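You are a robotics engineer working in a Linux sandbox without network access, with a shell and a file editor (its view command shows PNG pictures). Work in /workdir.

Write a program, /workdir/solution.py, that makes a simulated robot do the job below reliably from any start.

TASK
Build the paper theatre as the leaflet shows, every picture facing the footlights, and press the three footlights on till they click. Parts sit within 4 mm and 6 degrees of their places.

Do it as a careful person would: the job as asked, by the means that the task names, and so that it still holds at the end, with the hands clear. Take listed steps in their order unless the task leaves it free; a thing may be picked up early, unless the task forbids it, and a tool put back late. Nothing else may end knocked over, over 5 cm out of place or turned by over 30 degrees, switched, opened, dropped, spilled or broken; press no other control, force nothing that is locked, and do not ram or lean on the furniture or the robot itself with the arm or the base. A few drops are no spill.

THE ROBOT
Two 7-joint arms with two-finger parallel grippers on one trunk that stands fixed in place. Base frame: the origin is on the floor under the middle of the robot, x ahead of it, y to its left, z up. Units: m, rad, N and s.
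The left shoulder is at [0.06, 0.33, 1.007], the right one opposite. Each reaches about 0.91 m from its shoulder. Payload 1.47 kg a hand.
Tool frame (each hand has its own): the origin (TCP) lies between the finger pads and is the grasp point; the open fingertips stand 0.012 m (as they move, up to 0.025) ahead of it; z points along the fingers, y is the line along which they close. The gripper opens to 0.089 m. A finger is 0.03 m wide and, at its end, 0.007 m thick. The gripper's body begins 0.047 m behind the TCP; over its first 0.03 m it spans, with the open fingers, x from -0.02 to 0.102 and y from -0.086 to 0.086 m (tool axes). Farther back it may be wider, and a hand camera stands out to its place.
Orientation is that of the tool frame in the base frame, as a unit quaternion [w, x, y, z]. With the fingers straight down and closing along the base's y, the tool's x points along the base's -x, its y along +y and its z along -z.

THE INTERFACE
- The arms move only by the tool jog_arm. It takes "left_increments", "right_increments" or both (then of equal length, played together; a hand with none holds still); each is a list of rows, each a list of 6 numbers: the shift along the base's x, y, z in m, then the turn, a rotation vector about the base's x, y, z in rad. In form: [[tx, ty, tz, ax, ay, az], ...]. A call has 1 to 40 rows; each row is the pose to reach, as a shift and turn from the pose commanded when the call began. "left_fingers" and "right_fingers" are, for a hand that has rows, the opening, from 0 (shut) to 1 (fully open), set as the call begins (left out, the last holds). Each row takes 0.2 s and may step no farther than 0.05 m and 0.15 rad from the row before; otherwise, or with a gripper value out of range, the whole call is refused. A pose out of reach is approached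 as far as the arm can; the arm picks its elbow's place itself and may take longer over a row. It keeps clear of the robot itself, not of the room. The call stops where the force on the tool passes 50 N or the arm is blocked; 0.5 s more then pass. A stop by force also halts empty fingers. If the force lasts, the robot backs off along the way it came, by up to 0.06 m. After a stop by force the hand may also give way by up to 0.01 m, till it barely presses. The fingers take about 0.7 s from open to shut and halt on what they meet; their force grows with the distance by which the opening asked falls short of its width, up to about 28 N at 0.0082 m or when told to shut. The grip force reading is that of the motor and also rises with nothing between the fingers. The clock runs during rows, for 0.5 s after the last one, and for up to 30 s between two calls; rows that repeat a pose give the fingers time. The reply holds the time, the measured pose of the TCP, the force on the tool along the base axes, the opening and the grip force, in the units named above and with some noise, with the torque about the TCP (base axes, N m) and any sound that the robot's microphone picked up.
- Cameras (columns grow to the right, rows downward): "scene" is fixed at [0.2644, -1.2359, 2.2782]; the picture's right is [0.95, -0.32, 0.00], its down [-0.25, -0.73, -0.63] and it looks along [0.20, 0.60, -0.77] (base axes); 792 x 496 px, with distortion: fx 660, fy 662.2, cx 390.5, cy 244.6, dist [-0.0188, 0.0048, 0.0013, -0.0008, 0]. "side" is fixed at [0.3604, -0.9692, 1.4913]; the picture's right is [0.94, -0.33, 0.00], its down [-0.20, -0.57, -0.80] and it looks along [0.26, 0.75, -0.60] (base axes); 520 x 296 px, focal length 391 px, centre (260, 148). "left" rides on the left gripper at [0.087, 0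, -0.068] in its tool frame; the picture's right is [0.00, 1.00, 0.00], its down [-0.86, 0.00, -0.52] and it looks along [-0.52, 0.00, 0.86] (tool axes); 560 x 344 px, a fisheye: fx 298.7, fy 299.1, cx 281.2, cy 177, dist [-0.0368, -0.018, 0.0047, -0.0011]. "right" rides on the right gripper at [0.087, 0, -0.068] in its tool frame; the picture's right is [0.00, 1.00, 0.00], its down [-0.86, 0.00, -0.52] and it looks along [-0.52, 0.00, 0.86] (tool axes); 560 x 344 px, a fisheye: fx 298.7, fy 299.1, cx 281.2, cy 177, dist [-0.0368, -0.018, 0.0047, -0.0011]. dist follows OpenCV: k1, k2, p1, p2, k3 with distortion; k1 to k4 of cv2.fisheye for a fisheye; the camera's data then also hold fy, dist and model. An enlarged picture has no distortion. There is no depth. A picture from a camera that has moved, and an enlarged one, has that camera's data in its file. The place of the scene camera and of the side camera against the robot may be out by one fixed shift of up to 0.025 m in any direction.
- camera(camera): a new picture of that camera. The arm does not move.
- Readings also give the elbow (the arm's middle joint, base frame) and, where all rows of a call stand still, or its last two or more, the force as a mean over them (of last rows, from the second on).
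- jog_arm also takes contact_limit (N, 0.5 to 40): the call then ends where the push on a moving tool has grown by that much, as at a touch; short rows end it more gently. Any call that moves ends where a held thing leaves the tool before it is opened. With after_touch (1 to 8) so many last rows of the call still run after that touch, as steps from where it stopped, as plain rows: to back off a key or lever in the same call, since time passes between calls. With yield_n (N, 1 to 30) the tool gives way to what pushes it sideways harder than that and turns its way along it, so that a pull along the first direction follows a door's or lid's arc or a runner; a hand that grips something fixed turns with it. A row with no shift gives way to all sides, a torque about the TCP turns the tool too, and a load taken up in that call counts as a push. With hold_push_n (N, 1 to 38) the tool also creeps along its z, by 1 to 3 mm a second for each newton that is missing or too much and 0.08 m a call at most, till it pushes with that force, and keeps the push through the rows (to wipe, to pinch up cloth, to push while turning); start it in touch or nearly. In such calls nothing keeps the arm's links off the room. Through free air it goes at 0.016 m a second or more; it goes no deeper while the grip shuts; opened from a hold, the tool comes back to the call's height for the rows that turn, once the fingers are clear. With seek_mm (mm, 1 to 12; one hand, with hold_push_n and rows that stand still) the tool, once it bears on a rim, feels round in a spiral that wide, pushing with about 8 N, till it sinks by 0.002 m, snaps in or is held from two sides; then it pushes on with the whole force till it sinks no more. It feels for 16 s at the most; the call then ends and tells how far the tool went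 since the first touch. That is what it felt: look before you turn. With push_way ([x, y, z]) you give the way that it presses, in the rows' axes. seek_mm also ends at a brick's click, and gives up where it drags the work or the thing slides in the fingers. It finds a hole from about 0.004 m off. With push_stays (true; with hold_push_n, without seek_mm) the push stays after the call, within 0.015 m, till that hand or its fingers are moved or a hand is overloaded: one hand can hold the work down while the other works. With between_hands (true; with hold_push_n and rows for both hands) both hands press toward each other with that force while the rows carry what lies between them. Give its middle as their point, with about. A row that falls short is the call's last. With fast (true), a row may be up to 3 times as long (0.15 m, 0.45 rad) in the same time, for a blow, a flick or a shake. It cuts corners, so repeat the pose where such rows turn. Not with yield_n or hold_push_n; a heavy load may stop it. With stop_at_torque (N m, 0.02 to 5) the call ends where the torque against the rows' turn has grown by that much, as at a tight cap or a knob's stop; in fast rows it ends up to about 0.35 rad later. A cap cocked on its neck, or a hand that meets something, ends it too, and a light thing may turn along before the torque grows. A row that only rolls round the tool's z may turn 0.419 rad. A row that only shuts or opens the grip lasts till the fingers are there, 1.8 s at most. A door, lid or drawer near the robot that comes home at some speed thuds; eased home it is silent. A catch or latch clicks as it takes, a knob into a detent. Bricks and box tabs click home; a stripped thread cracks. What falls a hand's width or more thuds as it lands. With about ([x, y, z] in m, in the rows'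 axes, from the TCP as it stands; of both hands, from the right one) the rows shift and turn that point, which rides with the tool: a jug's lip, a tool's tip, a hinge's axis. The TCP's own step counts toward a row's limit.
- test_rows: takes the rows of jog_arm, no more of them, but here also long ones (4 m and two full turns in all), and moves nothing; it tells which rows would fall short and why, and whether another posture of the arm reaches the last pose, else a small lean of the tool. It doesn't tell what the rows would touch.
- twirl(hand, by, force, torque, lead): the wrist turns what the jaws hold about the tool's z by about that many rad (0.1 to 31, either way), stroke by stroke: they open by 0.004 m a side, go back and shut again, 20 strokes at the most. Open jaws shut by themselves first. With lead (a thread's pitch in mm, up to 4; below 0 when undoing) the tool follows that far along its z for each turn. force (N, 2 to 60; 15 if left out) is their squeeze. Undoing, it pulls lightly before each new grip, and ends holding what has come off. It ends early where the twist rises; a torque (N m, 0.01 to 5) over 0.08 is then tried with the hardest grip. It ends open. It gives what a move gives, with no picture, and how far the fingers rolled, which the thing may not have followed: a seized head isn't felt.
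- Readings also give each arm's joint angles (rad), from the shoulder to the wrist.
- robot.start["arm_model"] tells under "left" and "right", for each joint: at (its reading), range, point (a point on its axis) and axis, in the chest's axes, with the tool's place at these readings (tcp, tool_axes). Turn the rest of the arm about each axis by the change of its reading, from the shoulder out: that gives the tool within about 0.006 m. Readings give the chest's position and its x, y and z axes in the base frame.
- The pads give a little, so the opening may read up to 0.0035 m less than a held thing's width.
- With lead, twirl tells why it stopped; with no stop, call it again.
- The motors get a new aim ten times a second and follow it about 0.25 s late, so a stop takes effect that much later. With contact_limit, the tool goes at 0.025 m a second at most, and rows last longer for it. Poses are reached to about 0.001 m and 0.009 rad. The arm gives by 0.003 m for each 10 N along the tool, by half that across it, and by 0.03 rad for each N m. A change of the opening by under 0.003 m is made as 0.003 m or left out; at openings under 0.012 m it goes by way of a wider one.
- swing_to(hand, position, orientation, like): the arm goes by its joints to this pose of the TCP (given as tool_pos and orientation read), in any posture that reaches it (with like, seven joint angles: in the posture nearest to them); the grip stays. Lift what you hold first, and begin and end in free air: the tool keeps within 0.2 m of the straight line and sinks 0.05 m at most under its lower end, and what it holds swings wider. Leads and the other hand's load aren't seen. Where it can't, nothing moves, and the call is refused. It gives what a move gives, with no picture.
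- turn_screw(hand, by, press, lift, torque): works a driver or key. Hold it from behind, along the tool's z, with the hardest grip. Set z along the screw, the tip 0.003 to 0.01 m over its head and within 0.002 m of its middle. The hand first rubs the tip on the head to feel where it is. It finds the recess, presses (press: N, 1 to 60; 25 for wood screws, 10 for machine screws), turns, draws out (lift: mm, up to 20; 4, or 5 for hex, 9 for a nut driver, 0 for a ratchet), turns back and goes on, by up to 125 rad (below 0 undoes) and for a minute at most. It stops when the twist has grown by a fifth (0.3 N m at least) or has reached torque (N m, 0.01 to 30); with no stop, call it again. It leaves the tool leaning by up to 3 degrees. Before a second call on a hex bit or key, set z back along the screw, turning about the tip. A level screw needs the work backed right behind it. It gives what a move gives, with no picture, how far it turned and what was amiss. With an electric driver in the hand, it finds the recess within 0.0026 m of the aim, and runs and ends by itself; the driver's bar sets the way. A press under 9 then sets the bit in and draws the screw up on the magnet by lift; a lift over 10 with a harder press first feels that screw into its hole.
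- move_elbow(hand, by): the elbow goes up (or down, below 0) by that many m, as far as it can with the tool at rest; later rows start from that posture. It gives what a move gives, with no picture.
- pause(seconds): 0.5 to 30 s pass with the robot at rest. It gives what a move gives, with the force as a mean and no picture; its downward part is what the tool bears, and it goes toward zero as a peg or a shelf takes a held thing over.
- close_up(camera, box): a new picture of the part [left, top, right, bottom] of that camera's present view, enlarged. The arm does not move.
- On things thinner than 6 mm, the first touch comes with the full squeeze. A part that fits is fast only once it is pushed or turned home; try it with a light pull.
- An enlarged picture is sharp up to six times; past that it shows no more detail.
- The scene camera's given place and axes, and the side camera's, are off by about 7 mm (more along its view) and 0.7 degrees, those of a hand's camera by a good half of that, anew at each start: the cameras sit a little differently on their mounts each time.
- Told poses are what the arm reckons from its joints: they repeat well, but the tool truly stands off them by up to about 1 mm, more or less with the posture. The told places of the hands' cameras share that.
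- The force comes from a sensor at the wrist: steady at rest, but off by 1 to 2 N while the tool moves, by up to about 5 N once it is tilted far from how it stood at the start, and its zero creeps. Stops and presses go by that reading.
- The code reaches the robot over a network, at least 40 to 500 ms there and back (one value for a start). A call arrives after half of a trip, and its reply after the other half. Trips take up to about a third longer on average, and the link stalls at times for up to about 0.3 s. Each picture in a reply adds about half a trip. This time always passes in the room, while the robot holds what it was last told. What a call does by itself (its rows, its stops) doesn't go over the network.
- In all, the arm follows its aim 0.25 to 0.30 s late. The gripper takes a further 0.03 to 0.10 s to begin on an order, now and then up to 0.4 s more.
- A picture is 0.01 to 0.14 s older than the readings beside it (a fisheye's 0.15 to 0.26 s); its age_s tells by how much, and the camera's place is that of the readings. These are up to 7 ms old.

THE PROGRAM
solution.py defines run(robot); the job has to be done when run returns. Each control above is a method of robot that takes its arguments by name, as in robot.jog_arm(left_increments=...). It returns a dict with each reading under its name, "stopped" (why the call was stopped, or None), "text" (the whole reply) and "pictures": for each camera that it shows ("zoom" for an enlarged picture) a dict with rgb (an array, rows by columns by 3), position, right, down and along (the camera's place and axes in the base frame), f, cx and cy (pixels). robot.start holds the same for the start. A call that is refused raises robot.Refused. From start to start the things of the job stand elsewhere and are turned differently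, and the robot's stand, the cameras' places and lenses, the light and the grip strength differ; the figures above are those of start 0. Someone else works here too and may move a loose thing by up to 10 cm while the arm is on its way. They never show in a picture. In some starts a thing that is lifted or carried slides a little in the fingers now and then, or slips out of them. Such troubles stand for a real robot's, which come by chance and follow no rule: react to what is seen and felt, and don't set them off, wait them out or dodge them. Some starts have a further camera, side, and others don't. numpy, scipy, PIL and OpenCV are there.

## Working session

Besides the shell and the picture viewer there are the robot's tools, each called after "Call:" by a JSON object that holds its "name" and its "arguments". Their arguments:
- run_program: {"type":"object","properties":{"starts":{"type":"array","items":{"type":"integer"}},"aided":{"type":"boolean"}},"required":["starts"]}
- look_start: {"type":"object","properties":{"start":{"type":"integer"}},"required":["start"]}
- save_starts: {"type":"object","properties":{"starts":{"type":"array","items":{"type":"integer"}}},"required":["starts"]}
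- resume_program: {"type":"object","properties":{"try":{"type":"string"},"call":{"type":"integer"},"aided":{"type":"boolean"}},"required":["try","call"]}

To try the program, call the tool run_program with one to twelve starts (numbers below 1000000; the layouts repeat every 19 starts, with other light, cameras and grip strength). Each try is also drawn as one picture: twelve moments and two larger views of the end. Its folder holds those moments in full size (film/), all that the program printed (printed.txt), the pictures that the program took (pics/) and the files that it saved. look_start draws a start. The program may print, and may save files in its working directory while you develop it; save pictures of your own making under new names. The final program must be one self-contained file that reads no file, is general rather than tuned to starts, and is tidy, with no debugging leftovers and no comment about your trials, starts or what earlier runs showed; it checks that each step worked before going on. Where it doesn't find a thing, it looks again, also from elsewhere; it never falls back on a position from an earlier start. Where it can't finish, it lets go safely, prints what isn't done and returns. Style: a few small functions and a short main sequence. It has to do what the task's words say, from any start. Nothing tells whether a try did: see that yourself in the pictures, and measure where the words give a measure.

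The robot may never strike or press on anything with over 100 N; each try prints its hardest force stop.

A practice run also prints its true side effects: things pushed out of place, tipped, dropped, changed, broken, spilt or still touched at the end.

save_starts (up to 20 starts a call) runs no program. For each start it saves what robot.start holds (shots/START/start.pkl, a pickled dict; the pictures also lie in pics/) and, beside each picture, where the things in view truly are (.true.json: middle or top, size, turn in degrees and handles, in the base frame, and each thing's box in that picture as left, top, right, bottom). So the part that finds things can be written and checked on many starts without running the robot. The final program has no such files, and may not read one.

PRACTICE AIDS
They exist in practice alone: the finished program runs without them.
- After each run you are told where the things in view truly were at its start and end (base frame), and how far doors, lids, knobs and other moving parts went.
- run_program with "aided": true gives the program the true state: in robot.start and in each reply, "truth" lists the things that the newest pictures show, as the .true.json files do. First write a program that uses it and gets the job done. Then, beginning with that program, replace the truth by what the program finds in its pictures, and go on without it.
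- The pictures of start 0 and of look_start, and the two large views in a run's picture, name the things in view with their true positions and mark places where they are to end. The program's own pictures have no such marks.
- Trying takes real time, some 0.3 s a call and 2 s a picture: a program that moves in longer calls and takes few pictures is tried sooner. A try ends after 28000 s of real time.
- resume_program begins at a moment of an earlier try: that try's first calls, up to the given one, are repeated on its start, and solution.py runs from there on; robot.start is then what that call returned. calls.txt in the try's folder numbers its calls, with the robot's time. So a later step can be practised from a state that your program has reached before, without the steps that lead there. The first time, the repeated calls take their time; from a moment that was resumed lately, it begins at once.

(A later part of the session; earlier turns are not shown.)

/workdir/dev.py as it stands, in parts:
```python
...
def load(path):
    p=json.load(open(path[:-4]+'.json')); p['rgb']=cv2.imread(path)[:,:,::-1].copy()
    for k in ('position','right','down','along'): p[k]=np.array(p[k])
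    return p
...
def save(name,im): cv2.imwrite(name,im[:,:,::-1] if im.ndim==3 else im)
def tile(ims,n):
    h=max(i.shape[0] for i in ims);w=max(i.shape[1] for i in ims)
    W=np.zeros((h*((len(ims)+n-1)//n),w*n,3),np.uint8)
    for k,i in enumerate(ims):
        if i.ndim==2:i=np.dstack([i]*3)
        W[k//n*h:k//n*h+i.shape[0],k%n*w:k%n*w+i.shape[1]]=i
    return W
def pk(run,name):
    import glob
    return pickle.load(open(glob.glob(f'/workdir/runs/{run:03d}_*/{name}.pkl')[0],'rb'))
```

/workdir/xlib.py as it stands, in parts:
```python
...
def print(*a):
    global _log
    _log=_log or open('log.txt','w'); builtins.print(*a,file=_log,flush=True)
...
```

```bash
cd /workdir && cat dev.py xlib.py src/vis0.py && cat shapes.py design.py
```

```text
import numpy as np, cv2, json, pickle
def proj(p,P):
    P=np.asarray(P,float); d=P-np.array(p['position']); x,y,z=d@np.array(p['right']),d@np.array(p['down']),d@np.array(p['along'])
    fy=p.get('fy',p['f']); m=p.get('model')
    if m=='fisheye':
        r=np.hypot(x,y)+1e-12; th=np.arctan2(r,z); k=p['dist']
        t=th*(1+k[0]*th**2+k[1]*th**4+k[2]*th**6+k[3]*th**8); a,b=t*x/r,t*y/r
    else:
        a,b=x/z,y/z
        if m=='radial':
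            k=p['dist']; r2=a*a+b*b; s=1+k[0]*r2+k[1]*r2**2+k[4]*r2**3
            a,b=a*s+2*k[2]*a*b+k[3]*(r2+2*a*a), b*s+k[2]*(r2+2*b*b)+2*k[3]*a*b
    return np.stack([p['cx']+p['f']*a,p['cy']+fy*b],-1)
def load(path):
    p=json.load(open(path[:-4]+'.json')); p['rgb']=cv2.imread(path)[:,:,::-1].copy()
    for k in ('position','right','down','along'): p[k]=np.array(p[k])
    return p
def ortho(p,O,ex,ey,w,h,res):
    u,v=np.meshgrid(np.arange(w),np.arange(h))
    P=np.array(O)+res*(u[...,None]*np.array(ex)+v[...,None]*np.array(ey))
    q=proj(p,P).astype(np.float32)
    return cv2.remap(p['rgb'],q[...,0],q[...,1],cv2.INTER_CUBIC)
def save(name,im): cv2.imwrite(name,im[:,:,::-1] if im.ndim==3 else im)
def tile(ims,n):
    h=max(i.shape[0] for i in ims);w=max(i.shape[1] for i in ims)
    W=np.zeros((h*((len(ims)+n-1)//n),w*n,3),np.uint8)
    for k,i in enumerate(ims):
        if i.ndim==2:i=np.dstack([i]*3)
        W[k//n*h:k//n*h+i.shape[0],k%n*w:k%n*w+i.shape[1]]=i
    return W
def pk(run,name):
    import glob
    return pickle.load(open(glob.glob(f'/workdir/runs/{run:03d}_*/{name}.pkl')[0],'rb'))
import numpy as np, pickle, cv2
from scipy.spatial.transform import Rotation as R
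def rot(q): return R.from_quat([q[1],q[2],q[3],q[0]])
def proj(p,P):
    d=np.atleast_2d(P)-p['position']; x,y,z=d@p['right'],d@p['down'],d@p['along']
    if p.get('model')!='fisheye': return np.c_[p['cx']+p['f']*x/z,p['cy']+p['f']*y/z]
    r=np.hypot(x,y); th=np.arctan2(r,z); k=p['dist']
    t=th*(1+k[0]*th**2+k[1]*th**4+k[2]*th**6+k[3]*th**8)
    return np.c_[p['cx']+p['f']*t*x/r,p['cy']+p['fy']*t*y/r]
DOWN=rot([0,0,1,0])
def Rx(a): return R.from_rotvec([np.radians(a),0,0])
def Ry(a): return R.from_rotvec([0,np.radians(a),0])
def Rz(a): return R.from_rotvec([0,0,np.radians(a)])
class X:
    def __init__(s,robot):
        s.r=robot; st=robot.start; s.last=st
        s.pos={h:np.array(st[h+'_tool_pos']) for h in ('left','right')}
        s.ori={h:rot(st[h+'_orientation']) for h in ('left','right')}
        s.pics={}; s.cam={}
    def go(s,h,p=None,o=None,f=None,v=0.04,hold=1,say=True,**kw):
        p=s.pos[h] if p is None else np.array(p,float); o=s.ori[h] if o is None else o
        d=p-s.pos[h]; a=(o*s.ori[h].inv()).as_rotvec()
        n=int(max(np.linalg.norm(d)/v,np.linalg.norm(a)/0.13))+1
        rows=[[float(x) for x in np.r_[d,a]*(i+1)/n] for i in range(n)]
        if f is not None: kw[h+'_fingers']=f
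        r=s.last=s.r.jog_arm(**{h+'_increments':rows+[rows[-1]]*hold},**kw)
        s.pos[h]=p;s.ori[h]=o
        e=np.array(r[h+'_tool_pos'])-p; ea=(rot(r[h+'_orientation'])*o.inv()).as_rotvec()
        if say: print(h,'t',r['clock'],np.round(p,4),'err',np.round(e*1000,1),np.round(np.degrees(ea),1),'F',r[h+'_wrist_force'],r[h+'_torque'],'w',r[h+'_grip_width'],r[h+'_gripper_force'],'q',r[h+'_joint angles'],r['stopped'])
        if r['stopped'] or np.linalg.norm(e)>0.008: s.sync(h); print(r['text'].split('clock')[0], r['text'].split('chest axes')[1][50:])
        return r
    def sync(s,h):
        s.pos[h]=np.array(s.last[h+'_tool_pos']); s.ori[h]=rot(s.last[h+'_orientation'])
    def swing(s,h,p,o,like=None):
        q=o.as_quat(); kw={} if like is None else {'like':[float(v) for v in like]}
        r=s.last=s.r.swing_to(hand=h,position=[float(v) for v in p],orientation=[float(q[i]) for i in (3,0,1,2)],**kw)
        s.sync(h); print('swing',h,r['clock'],r[h+'_tool_pos'],r[h+'_joint angles'],r['stopped'])
    def snap(s,h,name=None):
        r=s.r.camera(camera=h); p=s.cam[h]=r['pictures'][h]; s.truth=r.get('truth')
        if name: s.keep(name,p,r)
        return p
    def keep(s,name,p,r):
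        p=dict(p); p['read']={k:v for k,v in s.last.items() if k not in('pictures','text','truth')}; p['truth']=r.get('truth')
        pickle.dump(p,open(name+'.pkl','wb'))
    def zoom(s,h,P,half,name):
        c=s.cam[h]; H,W=c['rgb'].shape[:2]; q=proj(c,P)[0]
        q=np.clip(q,half,[W-half,H-half])
        r=s.r.close_up(camera=h,box=[int(q[0]-half),int(q[1]-half),int(q[0]+half),int(q[1]+half)])
        s.keep(name,r['pictures']['zoom'],r); return r['pictures']['zoom']
    def aim(s,h,P,dist,o):
        cam=np.array(P)-dist*o.apply([-0.517,0,0.856])
        return s.go(h,cam-o.apply([0.087,0,-0.068]),o,hold=2)
class Kin:
    def __init__(s,st,h):
        m=st['arm_model'][h]; c=np.array(st['chest position'])
        s.at=np.array(m['at']); s.lim=np.array(m['range']); s.pt=np.array(m['point'])+c
        s.ax=np.array(m['axis']); s.ax/=np.linalg.norm(s.ax,axis=1)[:,None]
        s.tcp=np.array(m['tcp'])+c; s.R=R.from_matrix(np.array(m['tool_axes']).T).as_matrix()
        s.K=np.array([[[0,-a[2],a[1]],[a[2],0,-a[0]],[-a[1],a[0],0]] for a in s.ax]); s.K2=s.K@s.K
        s.sg=-1 if h=='left' else 1
    def fk(s,q):
        d=np.asarray(q)-s.at; M=np.eye(3); t=np.zeros(3); P=[];A=[]
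        Rs=np.eye(3)+np.sin(d)[:,None,None]*s.K+(1-np.cos(d))[:,None,None]*s.K2
        for i in range(7):
            p=M@s.pt[i]+t; P.append(p); A.append(M@s.ax[i]); M=M@Rs[i]; t=p-M@s.pt[i]
        p=M@s.tcp+t; P=np.array(P);A=np.array(A)
        return p,M@s.R,np.r_[np.cross(A,p-P).T,A.T],P
    def ik(s,p,o,q=None):
        p=np.array(p); Rm=o.as_matrix(); best=None
        w=p-0.247*Rm[:,2]-s.pt[0]; az=np.arctan2(w[1],w[0])
        for q0 in ([q] if q is not None else [np.array([s.sg*az,0.3,0,1.5,0,1.2,a]) for a in (-2,0,2)]):
            q=np.array(q0,float)
            for it in range(100):
                c,M,J,_=s.fk(q); e=np.r_[p-c,0.3*R.from_matrix(Rm@M.T).as_rotvec()]; J=J*np.array([1,1,1,.3,.3,.3])[:,None]
                if np.linalg.norm(e)<1e-5: break
                dq=J.T@np.linalg.solve(J@J.T+(1e-5+0.1*e@e)*np.eye(6),e); dq*=min(1,0.3/abs(dq).max())
                q=np.clip(q+dq,s.lim[:,0]+0.1,s.lim[:,1]-0.1)
            cost=np.linalg.norm(e)*1000+abs(q[2])+0.3*abs(q[4])
            if best is None or cost<best[0]: best=cost,q,np.linalg.norm(e)
        return best[1],best[2]
def _sw(s,h,p,o):
    q,e=Kin(s.r.start,h).ik(p,o); print('ik',np.round(q,2),round(e,4)); s.swing(h,p,o,q)
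X.sw=_sw
def campose(P,dist,o):
    return np.array(P)-dist*o.apply([-0.517,0,0.856])-o.apply([0.087,0,-0.068])
import builtins
_log=None
def print(*a):
    global _log
    _log=_log or open('log.txt','w'); builtins.print(*a,file=_log,flush=True)
def frame(z,x):
    z=np.array(z,float);z/=np.linalg.norm(z);x=np.array(x,float);x-=z*(x@z);x/=np.linalg.norm(x)
    return R.from_matrix(np.c_[x,np.cross(z,x),z])
def tip(w): return 0.055*np.sqrt(1-((w/2-0.009)/0.055)**2)-0.0299
def thing(tr,name,k=0): return [t for t in tr if t['name'].startswith(name)][k]
import cv2
import numpy as np
from scipy.optimize import least_squares
from scipy.spatial.transform import Rotation
MM = 0.001

def pose(x=0.0, y=0.0, z=0.0, rx=0.0, ry=0.0, rz=0.0):
    m = np.eye(4)
    m[:3, :3] = Rotation.from_rotvec([rx, ry, rz], degrees=True).as_matrix()
    m[:3, 3] = x, y, z
    return m
inv = np.linalg.inv
def apply(m, pts): return np.asarray(pts, float) @ np.swapaxes(m[..., :3, :3], -1, -2) + m[..., None, :3, 3]
def six(m): return np.r_[m[:3, 3], Rotation.from_matrix(m[:3, :3]).as_rotvec(degrees=True)]

class View:
    def __init__(self, picture, fix=np.eye(4)):
        self.rgb = picture['rgb'].astype(np.float32)
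        self.f, self.centre = picture['f'], np.array([picture['cx'], picture['cy']]) - OFF
        self.told = np.eye(4)
        self.told[:3, :3] = Rotation.from_matrix(np.c_[picture['right'], picture['down'], picture['along']]).as_matrix()
        self.told[:3, 3] = np.array(picture['position']) / MM
        self.pose = self.told @ fix
    def pixels(self, pts):
        p = (pts - self.pose[:3, 3]) @ self.pose[:3, :3]
        return self.centre + self.f * p[..., :2] / np.maximum(p[..., 2:], 1)
OFF = 0.5
def sample(img, px):
    px = px.astype(np.float32)
    return cv2.remap(img, px[..., 0], px[..., 1], cv2.INTER_LINEAR, borderValue=(np.nan,) * 3)

def rectangle(x, y, z, w, d, step, sign):
    out = []
    for n, half, span in (((1, 0), w, d), ((-1, 0), w, d), ((0, 1), d, w), ((0, -1), d, w)):
        k = max(1, int(span / step))
        for t in ((np.arange(k) + .5) / k - .5) * span:
            out.append([x + n[0] * half / 2 + abs(n[1]) * t, y + n[1] * half / 2 + abs(n[0]) * t, z, sign * n[0], sign * n[1], 0])
    return np.array(out)
SLOTS = [(0, 68, 90.8)] + [(u, v, 24.8) for v, us in ((42, (-60, -5, 60)), (16, (-72, 26, 72)), (-10, (-60, -14, 60)), (-36, (-94, -38, 30, 94))) for u in us]
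STAGE = np.vstack([rectangle(0, 0, 0, 230, 164, 5, -1)] + [rectangle(u, v, -1.2, w, 3.4, 5, 1) for u, v, w in SLOTS])

def edge_hits(view, place, edges, reach):
    pts, nrm = edges[:, :3], edges[:, 3:]
    t = np.linspace(-reach, reach, 41)
    tang = np.cross(nrm, [0, 0, 1])
    red = cv2.GaussianBlur(view.rgb[..., 0], (0, 0), 0.8)
    prof = sum(sample(red, view.pixels(apply(place, (pts + k * tang)[:, None] + t[:, None] * nrm[:, None]))) for k in (-1, -.5, 0, .5, 1)) / 5
    g = prof[:, 2:] - prof[:, :-2]
    ok = np.isfinite(g).all(1); g = np.nan_to_num(g)
    i = g[:, 1:-1].argmax(1) + 1; r = np.arange(len(i))
    a, b, c = g[r, i - 1], g[r, i], g[r, i + 1]
    ok &= (b > 3) & (b > a) & (b > c)
    at = t[i + 1] + (t[1] - t[0]) * 0.5 * (a - c) / np.minimum(a - 2 * b + c, -1e-6)
    hit = (pts + at[:, None] * nrm)[ok]
    px = view.pixels(apply(place, hit)); d = view.pixels(apply(place, hit + tang[ok])) - px
    n = d[:, ::-1] * [1, -1] / np.linalg.norm(d, axis=1)[:, None]
    return pts[ok], px, n * (np.linalg.norm(apply(place, hit) - view.pose[:3, 3], axis=1) / view.f)[:, None]
def misfit(view, place, hits):
    pts, px, n = hits
    return ((view.pixels(apply(place, pts)) - px) * n).sum(1)
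import numpy as np, cv2
def sym(p): return p+[(-x,z) for x,z in p[::-1]]
def mir(p): return [(-x,z) for x,z in p]
OUT=dict(
backdrop=sym([(88,0),(88,123.5)]),
pine=sym([(20,0),(17,9),(22,16.5),(18.5,26),(20.5,33.5),(16.5,43),(18,49),(13.5,58),(14,64),(10.5,72),(11,77),(1,114.5)]),
loak=[(-20,0),(21,0),(19,6),(10,9),(1,11),(-1.5,17),(-1.5,52),(13,71),(22,74),(27,84),(23,96),(22,107),(12,112),(3,111),(-5,113.5),(-16,109),(-20.5,99),(-20,88),(-22.5,80),(-20,71),(-14.5,66),(-13.5,14)],
lpillar=[(-16,0),(16,0),(16,20),(13,25),(17.5,41),(15,53),(24,82),(31,123.5),(7,123.5),(7,130),(4,132.5),(-4,132.5),(-7,130),(-7,123.5),(-16,123.5)],
cottage=[(-23.5,0),(23.5,0),(23.5,25),(29,30),(19,48),(19,58.5),(10,58.5),(7,53),(-16,53),(-29,30),(-23.5,25)],
deer=[(-23,0),(23,0),(18,9),(17,22),(20,35),(14,39),(-5,40),(-9,46),(-4,58),(-8,65),(-22,65),(-25,58),(-23,52),(-25,46),(-18,37),(-17,28),(-15,22),(-16,9)],
fern=sym([(21,0),(18,8),(23,25),(15,33),(1,35)]),
fox=[(-20,0),(20,0),(14,9),(14,24),(20,29),(12,35),(10,42),(-1,42),(-4,30),(-9,26),(-16,30),(-19,24),(-16,8)],
toadstool=sym([(16,0),(12,9),(15.5,18),(14,25),(8,31),(1,33)]),
hare=[(-17,0),(17,0),(15,15),(8,21),(2,24),(1,40),(-10,40),(-12,28),(-15,21),(-12,12)],
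crest=sym([(43,0),(38,8),(26,14),(16,17),(13,24),(8,29),(1,31)]))
OUT['roak']=mir(OUT['loak']);OUT['rpillar']=mir(OUT['lpillar'])
def inside(n,x,z):
    P=np.array(OUT[n],np.float32); return np.array([cv2.pointPolygonTest(P,(float(a),float(b)),True) for a,b in zip(x.ravel(),z.ravel())]).reshape(x.shape)
def cloud(n,step=2):
    x,z=np.meshgrid(np.arange(-90,91,step),np.arange(0,136,step)); m=inside(n,x,z)>=0
    P=np.array(OUT[n],float); E=np.vstack([np.linspace(a,b,int(np.linalg.norm(a-b)/step)+2) for a,b in zip(P,np.roll(P,1,0))])
    q=np.vstack([np.c_[x[m],z[m]],E]); return np.c_[q[:,0],0*q[:,0],q[:,1]]
# name, hand, rack uv, stage uv
PARTS=[('backdrop','L',(0,95),(0,68)),('cottage','R',(-70,-32.5),(-5,42)),('pine','L',(-75,35),(-60,42)),('pine','R',(80,92.5),(60,42)),
('deer','L',(0,-30),(26,16)),('roak','L',(75,35),(72,16)),('loak','R',(10,92.5),(-72,16)),
('fox','L',(75,-30),(-14,-10)),('fern','L',(-75,-30),(-60,-10)),('fern','R',(70,-32.5),(60,-10)),
('toadstool','R',(0,-32.5),(-38,-36)),('hare','L',(-75,-85),(30,-36)),('lpillar','L',(-5,35),(-94,-36)),('rpillar','R',(-65,92.5),(94,-36)),('crest','L',(30,-85),(0,-36))]
import sys; sys.path+=['/workdir/src']
from shapes import *; from vis0 import pose,apply,inv
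import json
CL={n:cloud(n) for n in OUT}
def half(x,s,w):
    a=abs(x); h=np.full(x.shape,-99.)
    def put(m,v): h[m]=np.maximum(h,v)[m]
    o=(w-3)/2
    put((a<16)&(s>-1)&(s<41),8.5+o)
    hull=np.interp(s,[0,9.5,57,70],[8.5,15.5,33,35])
    put((a<16)&(s>0)&(s<70),8.5+o+(hull-8.5)*np.clip((16-a)/8,0,1))
    put((a<14.5)&(s>40)&(s<72),23+o)
    put((a<7.5)&(s>56)&(s<110),np.interp(s,[56,60.5,63,110],[33,52,54,42])+o*0.7)
    put((s>70)&(a<np.interp(s,[70,80,170],[21,24,39])),np.interp(s,[70,80,150,185],[45,51,49,40]))
    put((x>-63)&(x<0)&(s>104)&(s<147),17)
    put(np.hypot(x-87,s-100)<19,13)
    return h
def grip(gx,gz,lean,side):
    # tip frame in card frame: lean>0 = hand toward +u ; side=+1 camera toward +u
    m=np.eye(4); m[:3,:3]=[[side,0,0],[0,-side,0],[0,0,-1]]
    return pose(gx,0,gz,0,lean,0)@m
def pen(T,pts,w):
    if not len(pts): return -99
    p=apply(inv(T),pts); return (half(p[:,0],-p[:,2],w)+1.5-abs(p[:,1])).max()
def wrist(T,h):
    S=np.array([60,330 if h=='L' else -330,1007]); z=T[:3,2]; d=S-(T[:3,3]-271.5*z); al=d@z
    return np.hypot(al,np.sqrt(d@d-al*al)-76)
LAY=[]
for s in range(19):
    th=json.load(open(f'shots/{s}/pics/000_scene.true.json'))['things']
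    g=lambda n:[t for t in th if t['name'].startswith(n)][0]
    L=pose(*np.array(g('deer')['centre'][:2])*1000,760,0,0,g('deer')['yaw'])@pose(1,30); Rr=pose(*np.array(g('toad')['centre'][:2])*1000,760,0,0,g('toad')['yaw'])@pose(0,32.5)
    edge=500 if L[0,3]>660 else 450
    LAY.append(dict(L=L,R=Rr,S=pose(edge+95,(L[1,3]+Rr[1,3])/2,770,0,0,-90)))
def study(i,gx,gz,lean,side,pitch=0,up=0,ppitch=0):
    n,h,r,st=PARTS[i]; G=grip(gx,gz,lean,side); z=143 if n=='crest' else 0
    on=np.vstack([np.zeros((0,3))]+[apply(pose(*p[3],-7,-1.7)@pose(0,0,7),CL[p[0]]) for p in PARTS[:i]])
    rk=np.vstack([np.zeros((0,3))]+[apply(pose(*p[2],-7,2 if p[0] in('backdrop','lpillar','roak') else 0)@pose(0,0,7),CL[p[0]]) for p in PARTS[i+1:] if p[1]==h])
    A=pose(*r,-7,ppitch)@pose(0,0,7)@G; B=pose(*st,z,pitch)@pose(0,0,up)@G
    p=apply(inv(G),CL[n]); area=4*((abs(p[:,0])<15)&(p[:,2]<-1.5)&(p[:,2]>-39)).sum()
    print(f'{n:9s}{h} g({gx},{gz}) lean {lean:3d} side {side:2d} area {area:4d} | pen rack {pen(A,rk,12):5.1f} stage {pen(B,on,3):5.1f} open {pen(B,on,8):5.1f} | reach pick {max(wrist(pose(z=16)@l[h]@A,h) for l in LAY):.0f} place {max(wrist(pose(z=18-up)@l["S"]@B,h) for l in LAY):.0f}')
if __name__=='__main__':
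    for l in LAY: print(np.round([l['L'][0,3],l['L'][1,3],l['R'][0,3],l['R'][1,3],l['L'][1,3]-l['R'][1,3]-250]),end=' ')
    print()
    for a in (-30,-40,-50): study(0,0,108,a,1,ppitch=2)
    for a in (0,10): study(1,8,47,a,-1,11,11)
    for a in (0,-20,-35): study(2,0,90,a,1)
    for a in (0,-15,-30,-40): study(3,0,90,a,-1,ppitch=2)
    for a in (-20,-35,-50): study(4,-10,50,a,1,1.5,0,2)
    for a in (-35,-45,-50): study(5,0,98,a,1,1,0,2)
    for a in (-10,0,15,30): study(6,0,96,a,-1,1,0,2)
    for a in (-10,-20,-30): study(7,4,29,a,1,1,0,2)
    for a in (-35,-45,-55): study(8,-8,22,a,1,1,0,2)
    for a in (35,45,55): study(9,8,22,a,-1,1,0,2)
    for a in (0,15,25): study(10,0,20,a,-1,1,0,2)
    for a in (-20,-30,-40): study(11,-1,26,a,1,1,0,2)
    for a in (0,-20,-30): study(12,3,108,a,1,0,0,2)
    for a in (-10,0,15,30): study(13,-3,108,a,-1,0,0,2)
    for a in (-20,-30,-45): study(14,0,17,a,1,0,0,2)
```

View /workdir/start0/pics/000_scene.png

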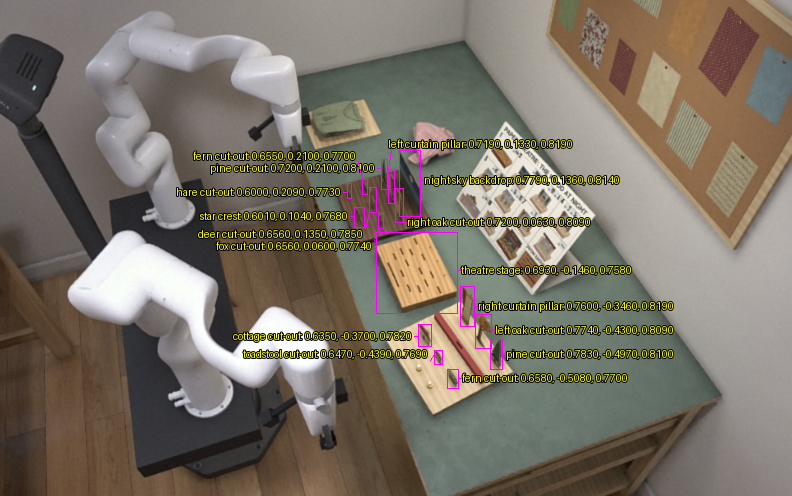

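```bash
cd /workdir && ls v runs runs/008* start0/pics pics; head -40 all.txt; cat e.py; cat shots/0/pics/000_right.json; python3 -c "
import pickle;s=pickle.load(open('shots/0/start.pkl','rb'));print(s.keys());print(s['arm_model']);print({k:list(v.keys()) for k,v in s['pictures'].items()})"
```

```text
pics:

runs:
002_start3
003_start3
004_start11
005_start11
006_start11
007_start5
008_start11

runs/008_start11:
L.pkl
L2.pkl
R.pkl
R2.pkl
c1.pkl
c10.pkl
c11.pkl
c12.pkl
c13.pkl
c14.pkl
c15.pkl
c2.pkl
c3.pkl
c4.pkl
c5.pkl
c6.pkl
c7.pkl
c8.pkl
c9.pkl
calls.txt
film
film.png
lamp0.pkl
lamp1.pkl
log.txt
pics
printed.txt
rackL.pkl
rackL2.pkl
rackR.pkl
rackR2.pkl
solution.py
st0.pkl
st1.pkl
st2.pkl

start0/pics:
000_left.json
000_left.png
000_right.json
000_right.png
000_scene.json
000_scene.png
000_side.json
000_side.png

v:
a.png
leaf0.png
leaf1.png
sc0.png
sc1.png
sc2.png
sc3.png
sc4.png
START 0 [0.4396, 0.1448, 1.0571] [0.3032, -0.6483, 1.0673] [-0.0001, 0.0, 1.0071] [1.0, 0.0004, 0.0] ['scene', 'right', 'left', 'side'] [ 0.2644 -1.2359  2.2782] (496, 792, 3)
    theatre stage [0.693, -0.146, 0.758] [0.23, 0.164, 0.036] 90.0 0 [0.74, 0.776]
    night sky backdrop [0.779, 0.136, 0.814] [0.176, 0.003, 0.138] -90.0 2 [0.745, 0.883]
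    pine cut-out [0.72, 0.21, 0.81] [0.045, 0.003, 0.129] -90.0 0 [0.746, 0.874]
    pine cut-out [0.783, -0.497, 0.81] [0.045, 0.003, 0.129] -80.0 0 [0.746, 0.874]
    cottage cut-out [0.635, -0.37, 0.782] [0.059, 0.003, 0.073] -80.0 0 [0.745, 0.818]
    left oak cut-out [0.774, -0.43, 0.809] [0.05, 0.003, 0.128] -80.0 2 [0.745, 0.873]
    right oak cut-out [0.72, 0.063, 0.809] [0.05, 0.003, 0.128] -90.0 2 [0.745, 0.873]
    deer cut-out [0.656, 0.135, 0.785] [0.048, 0.003, 0.079] -90.0 0 [0.746, 0.825]
    fern cut-out [0.655, 0.21, 0.77] [0.047, 0.003, 0.049] -90.0 0 [0.746, 0.795]
    fern cut-out [0.658, -0.508, 0.77] [0.047, 0.003, 0.049] -80.0 0 [0.746, 0.795]
    fox cut-out [0.656, 0.06, 0.774] [0.041, 0.003, 0.057] -90.0 0 [0.745, 0.802]
    toadstool cut-out [0.647, -0.439, 0.769] [0.033, 0.003, 0.047] -80.0 0 [0.745, 0.792]
    hare cut-out [0.6, 0.209, 0.773] [0.035, 0.003, 0.055] -90.0 0 [0.745, 0.8]
    left curtain pillar [0.719, 0.133, 0.819] [0.048, 0.003, 0.147] -90.0 2 [0.746, 0.892]
    right curtain pillar [0.76, -0.346, 0.819] [0.048, 0.003, 0.147] -80.0 2 [0.746, 0.892]
    star crest [0.601, 0.104, 0.768] [0.087, 0.003, 0.045] -90.0 0 [0.746, 0.79]
START 1 [0.4357, 0.1562, 1.0594] [0.4778, -0.3385, 0.988] [0.0001, -0.0, 1.0068] [1.0, 0.0004, 0.0] ['scene', 'right', 'left', 'side'] [0.4808 0.5374 1.5873] (496, 792, 3)
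    theatre stage [0.665, -0.128, 0.758] [0.23, 0.164, 0.036] 88.0 0 [0.74, 0.776]
    night sky backdrop [0.768, 0.135, 0.814] [0.176, 0.003, 0.138] -90.0 2 [0.745, 0.883]
    pine cut-out [0.71, 0.21, 0.81] [0.045, 0.003, 0.129] -90.0 0 [0.746, 0.874]
    pine cut-out [0.788, -0.469, 0.81] [0.045, 0.003, 0.129] -83.0 0 [0.746, 0.874]
    cottage cut-out [0.645, -0.336, 0.782] [0.059, 0.003, 0.073] -83.0 0 [0.745, 0.818]
    left oak cut-out [0.781, -0.401, 0.809] [0.05, 0.003, 0.128] -83.0 2 [0.745, 0.873]
    right oak cut-out [0.708, 0.063, 0.809] [0.05, 0.003, 0.128] -90.0 2 [0.745, 0.873]
    deer cut-out [0.645, 0.136, 0.785] [0.048, 0.003, 0.079] -90.0 0 [0.746, 0.825]
    fern cut-out [0.645, 0.21, 0.77] [0.047, 0.003, 0.049] -90.0 0 [0.746, 0.795]
    fern cut-out [0.663, -0.475, 0.77] [0.047, 0.003, 0.049] -83.0 0 [0.746, 0.795]
    fox cut-out [0.645, 0.06, 0.774] [0.041, 0.003, 0.057] -90.0 0 [0.745, 0.802]
    toadstool cut-out [0.654, -0.405, 0.769] [0.033, 0.003, 0.047] -83.0 0 [0.745, 0.792]
    hare cut-out [0.59, 0.21, 0.773] [0.035, 0.003, 0.055] -90.0 0 [0.745, 0.8]
    left curtain pillar [0.708, 0.133, 0.819] [0.048, 0.003, 0.147] -90.0 2 [0.746, 0.892]
    right curtain pillar [0.771, -0.317, 0.819] [0.048, 0.003, 0.147] -83.0 2 [0.746, 0.892]
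    star crest [0.59, 0.105, 0.768] [0.087, 0.003, 0.045] -90.0 0 [0.746, 0.79]
START 2 [0.3858, 0.0664, 1.0911] [0.4392, -0.3653, 1.0865] [-0.0001, 0.0001, 1.0071] [1.0, 0.0, 0.0] ['scene', 'right', 'left', 'side'] [0.4491 0.5113 1.4776] (496, 792, 3)
    theatre stage [0.643, -0.194, 0.758] [0.23, 0.164, 0.036] -13.0 0 [0.74, 0.776]
    night sky backdrop [0.718, 0.085, 0.814] [0.176, 0.003, 0.138] -90.0 2 [0.745, 0.883]
    pine cut-out [0.66, 0.16, 0.81] [0.045, 0.003, 0.129] -90.0 0 [0.746, 0.874]
    pine cut-out [0.723, -0.571, 0.81] [0.045, 0.003, 0.129] -91.0 0 [0.746, 0.874]
    cottage cut-out [0.602, -0.418, 0.782] [0.059, 0.003, 0.073] -91.0 0 [0.745, 0.818]
def run(robot):
    x=X(robot); tr=robot.start['truth']
    S=np.array([0.619,-0.046,0.77])
    def settle(h):
        for i in range(2):
            x.last=robot.pause(seconds=0.5); print('   ',x.last['clock'],x.last[h+'_tool_pos'],x.last[h+'_orientation'])
    x.go('right',[0.42,-0.4,1.05],Rz(-40)*DOWN)
    x.go('left',[0.5,0.15,1.05],Rz(30)*DOWN)
    for k,(psi,tilt,d) in enumerate(((20,5,0.26),(90,31,0.26),(150,20,0.26))):
        x.aim('left',S,d,Rz(psi)*Ry(tilt)*DOWN)
        settle('left')
        p=x.snap('left'); print(p['position'])
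        p=x.zoom('left',S,140,f'st{k}'); print(p['position'])
        settle('left')
    x.go('left',[0.5,0.15,1.05],Rz(40)*DOWN)
    L=np.array([0.64,0.232,0.80])
    o=frame([0.7,0,-0.7],[0,-1,0])*Ry(31.2)
    x.aim('left',L,0.36,o); settle('left'); x.snap('left','L')
    x.zoom('left',L-[0,0,0.02],125,'rackL')
    for i,t in enumerate(tr):
        if t['centre'][1]>0.1: x.zoom('left',t['centre'],max(34,int(max(t['size'])*480)),f'c{i}')
    x.go('left',[0.42,0.3,1.05],Rz(90)*DOWN)
    L=np.array([0.65,-0.316,0.79])
    o=frame([0.8,0,-0.6],[0,1,0])*Ry(31.2)
    x.aim('right',L,0.32,o); settle('right'); x.snap('right','R')
    x.zoom('right',L-[0,0,0.03],150,'rackR')
    for i,t in enumerate(tr):
        if t['centre'][1]<-0.15: x.zoom('right',t['centre'],max(36,int(max(t['size'])*500)),f'c{i}')
    x.zoom('right',[0.54,-0.312,0.765],30,'lamp0')
    x.aim('right',[0.63,-0.316,0.76],0.34,Rz(-90)*Ry(25)*DOWN); settle('right'); x.snap('right','R2')
    x.zoom('right',[0.63,-0.316,0.76],120,'rackR2')
    x.zoom('right',[0.54,-0.312,0.765],30,'lamp1')
    x.go('right',[0.42,-0.4,1.05],Rz(-90)*DOWN)
    x.aim('left',[0.63,0.232,0.76],0.34,Rz(90)*Ry(25)*DOWN); settle('left'); x.snap('left','L2')
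    x.zoom('left',[0.63,0.232,0.76],120,'rackL2')
    print(list(robot.close_up(camera='left',box=[0,0,560,344])))
{"position": [0.2174, -0.647, 1.1347], "right": [0.0043, 1.0, 0.0002], "down": [0.8559, -0.0037, 0.5171], "along": [0.5171, -0.002, -0.856], "f": 298.7, "cx": 281.2, "cy": 177.0, "fy": 299.1, "dist": [-0.0368, -0.018, 0.0047, -0.0011], "model": "fisheye", "age_s": 0.246}dict_keys(['stopped', 'text', 'clock', 'left_tool_pos', 'left_orientation', 'left_wrist_force', 'left_torque', 'left_grip_width', 'left_gripper_force', 'left_joint angles', 'left_elbow', 'right_tool_pos', 'right_orientation', 'right_wrist_force', 'right_torque', 'right_grip_width', 'right_gripper_force', 'right_joint angles', 'right_elbow', 'chest position', 'chest axes', 'pictures', 'arm_model'])
{'left': {'at': [0.72606, -0.19949, -0.24435, 1.98793, -0.04992, 1.34757, -2.64609], 'range': [[-3.05433, 3.05433], [-2.02458, 2.05949], [-3.05433, 3.05433], [-0.05236, 3.15905], [-3.05433, 3.05433], [-1.65806, 3.10669], [-3.05433, 3.05433]], 'point': [[0.06, 0.33, 0.0], [0.06, 0.33, 0.0], [0.0166, 0.3686, 0.2872], [0.0623, 0.3449, 0.2973], [0.3727, 0.1807, 0.297], [0.3727, 0.1807, 0.297], [0.4396, 0.1445, 0.2]], 'axis': [[0.0, 0.0, -1.0], [0.664, 0.7478, 0.0], [0.1482, -0.1316, -0.9802], [0.467, 0.883, -0.0479], [-0.8571, 0.4653, 0.2212], [0.4773, 0.8788, 0.0007], [-0.0005, -0.0006, 1.0]], 'slides': [False, False, False, False, False, False, False], 'tcp': [0.4397, 0.1446, 0.0502], 'tool_axes': [[-1.0, 0.0021, -0.0005], [0.0021, 1.0, 0.0006], [0.0005, 0.0006, -1.0]]}, 'right': {'at': [-0.46112, -0.29199, -0.392, 2.02895, -0.1117, 1.3844, 2.3274], 'range': [[-3.05433, 3.05433], [-2.02458, 2.05949], [-3.05433, 3.05433], [-0.05236, 3.15905], [-3.05433, 3.05433], [-1.65806, 3.10669], [-3.05433, 3.05433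]], 'point': [[0.06, -0.33, 0.0], [0.06, -0.33, 0.0], [-0.0155, -0.2925, 0.2806], [0.0172, -0.3311, 0.2946], [0.2509, -0.5929, 0.3068], [0.2509, -0.5929, 0.3068], [0.3029, -0.6483, 0.2099]], 'axis': [[0.0, 0.0, 1.0], [0.445, 0.8955, 0.0], [-0.2577, 0.1281, 0.9577], [0.7389, 0.6648, 0.11], [0.6723, -0.7167, -0.1851], [0.7294, 0.6841, 0.0005], [0.0005, 0.0002, -1.0]], 'slides': [False, False, False, False, False, False, False], 'tcp': [0.303, -0.6483, 0.0601], 'tool_axes': [[-1.0, 0.0032, -0.0005], [0.0032, 1.0, 0.0002], [0.0005, 0.0002, -1.0]]}}
{'scene': ['position', 'right', 'down', 'along', 'f', 'cx', 'cy', 'fy', 'dist', 'model', 'age_s', 'rgb'], 'right': ['position', 'right', 'down', 'along', 'f', 'cx', 'cy', 'fy', 'dist', 'model', 'age_s', 'rgb'], 'left': ['position', 'right', 'down', 'along', 'f', 'cx', 'cy', 'fy', 'dist', 'model', 'age_s', 'rgb'], 'side': ['position', 'right', 'down', 'along', 'f', 'cx', 'cy', 'age_s', 'rgb']}
```

View /workdir/v/leaf0.png

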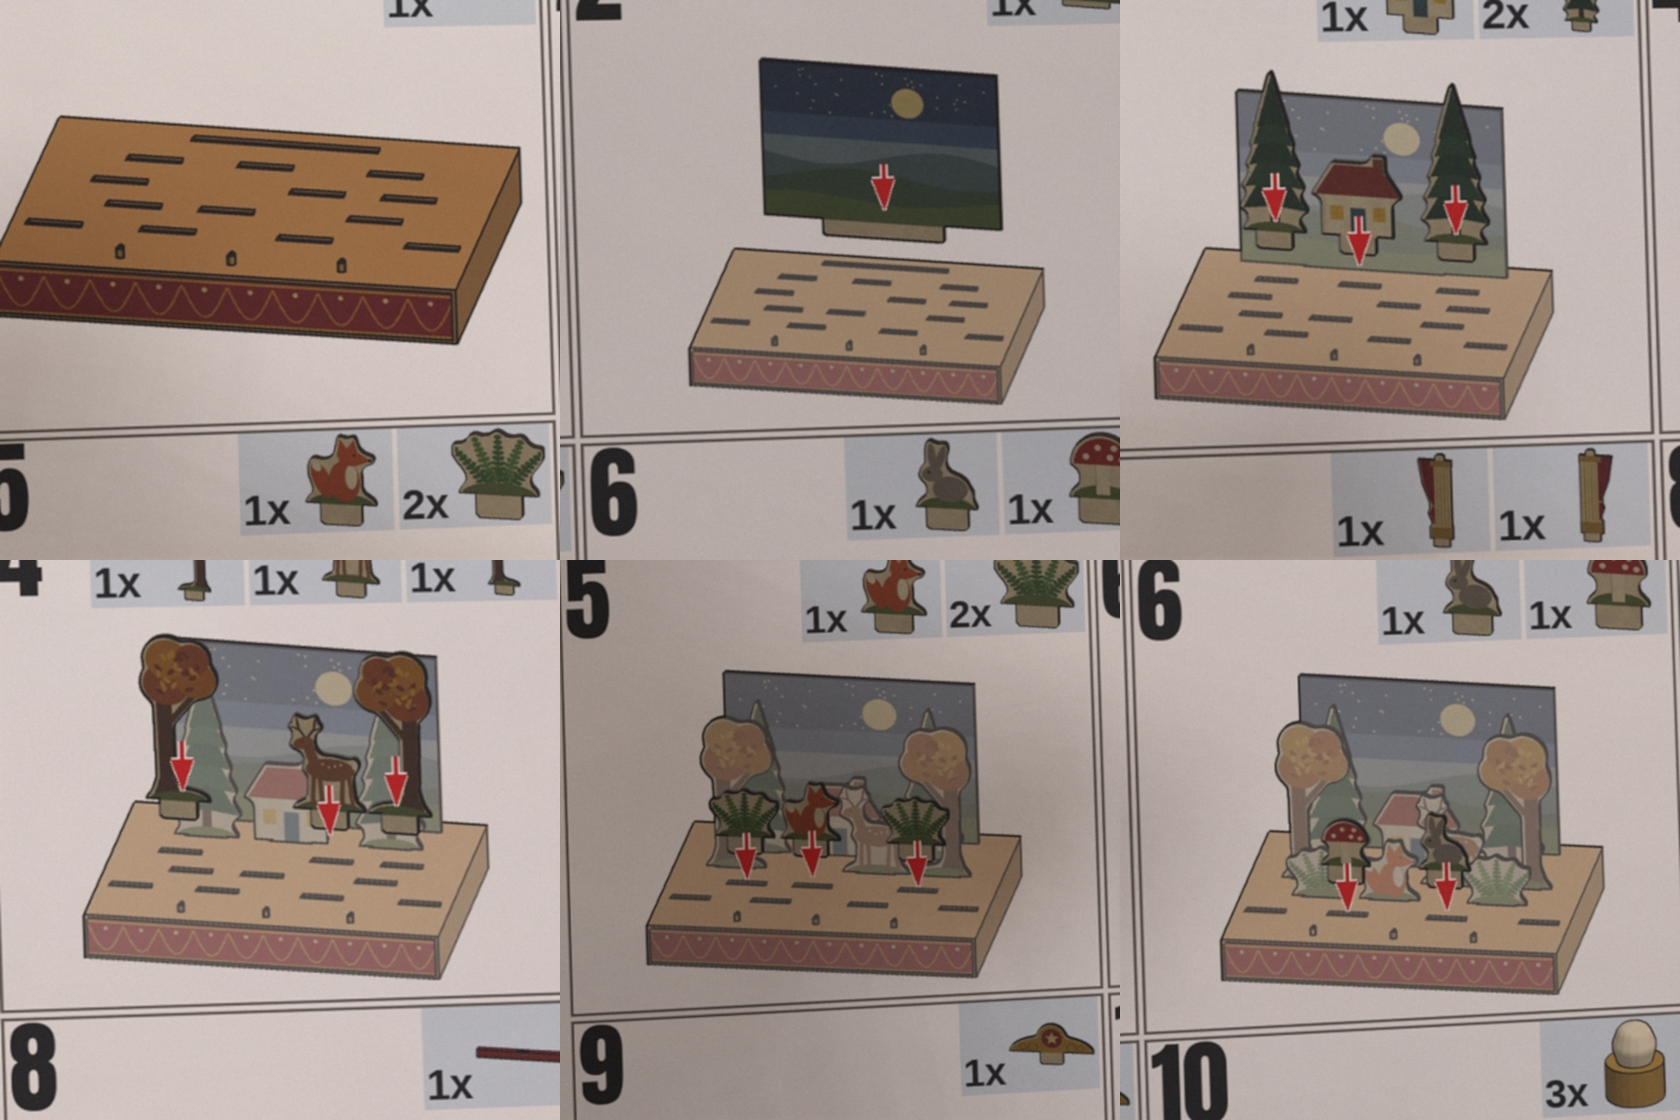

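View /workdir/v/leaf1.png

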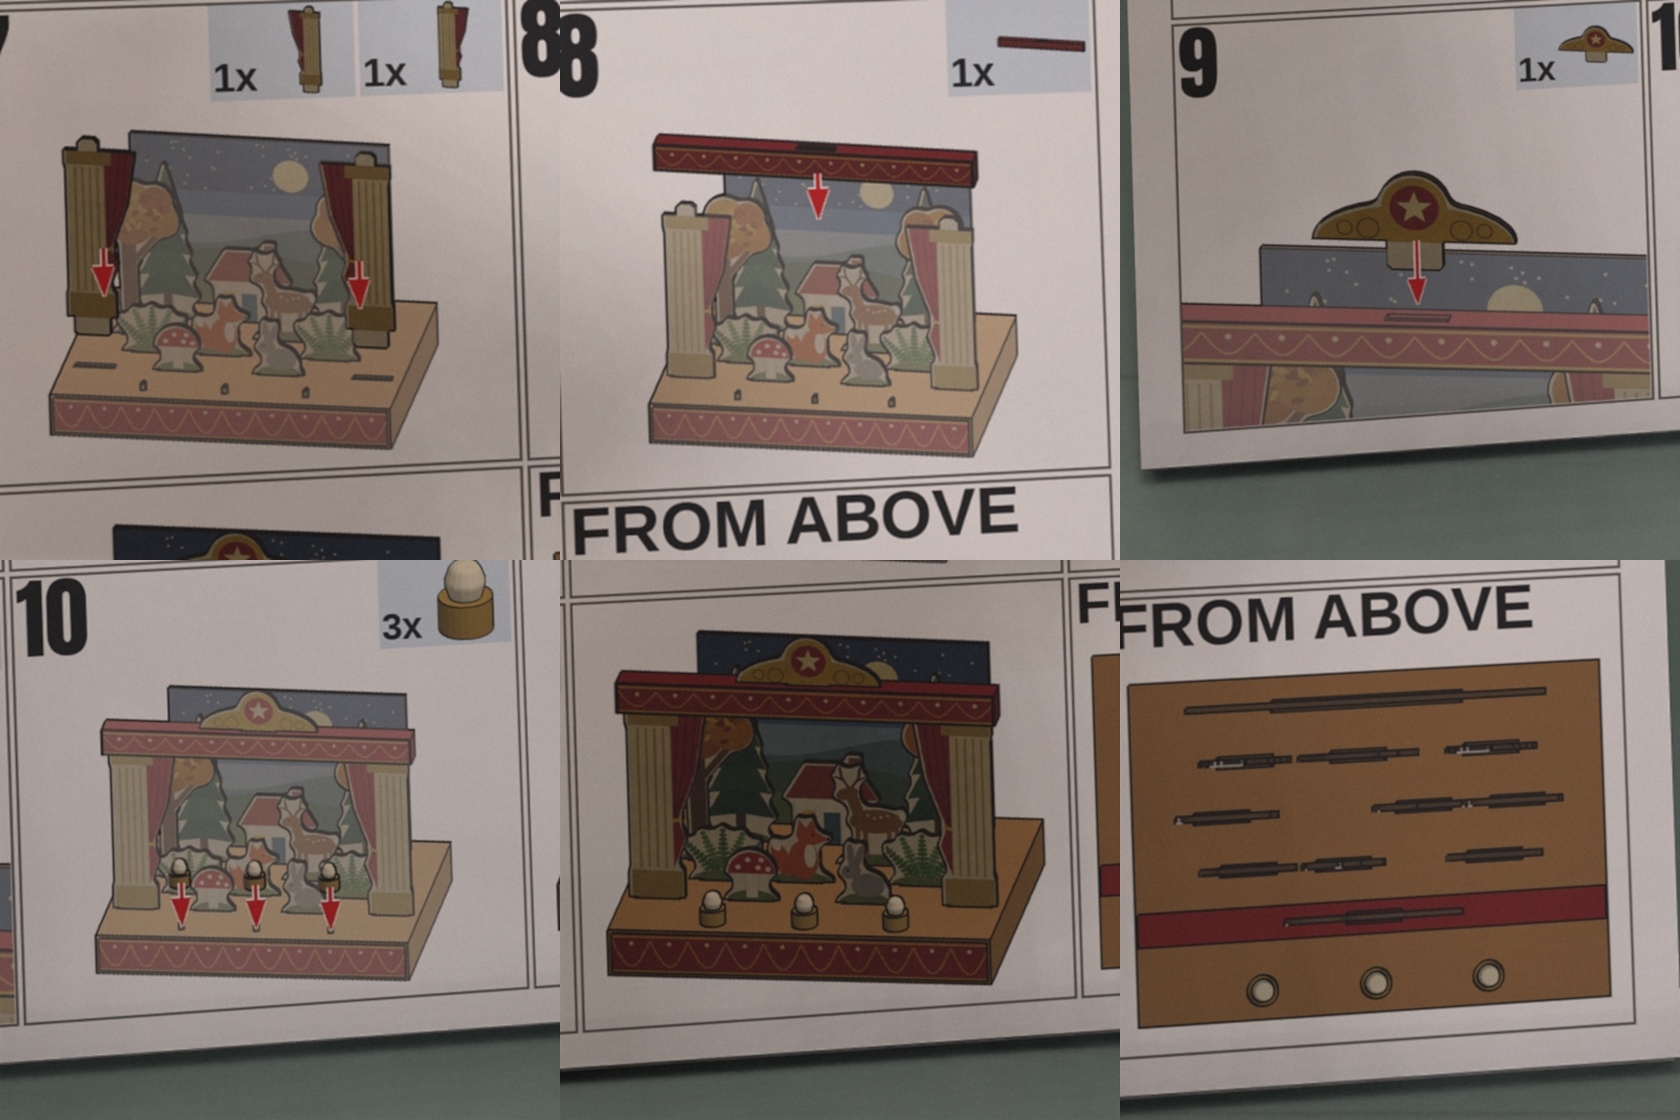

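```bash
cd /workdir && python3 -c "
from dev import *
save('v/a.png',tile([pk(8,n)['rgb'] for n in ('rackL','rackR','st1','rackL2','rackR2','lamp0')],3))"
```

```text
(no output)
```

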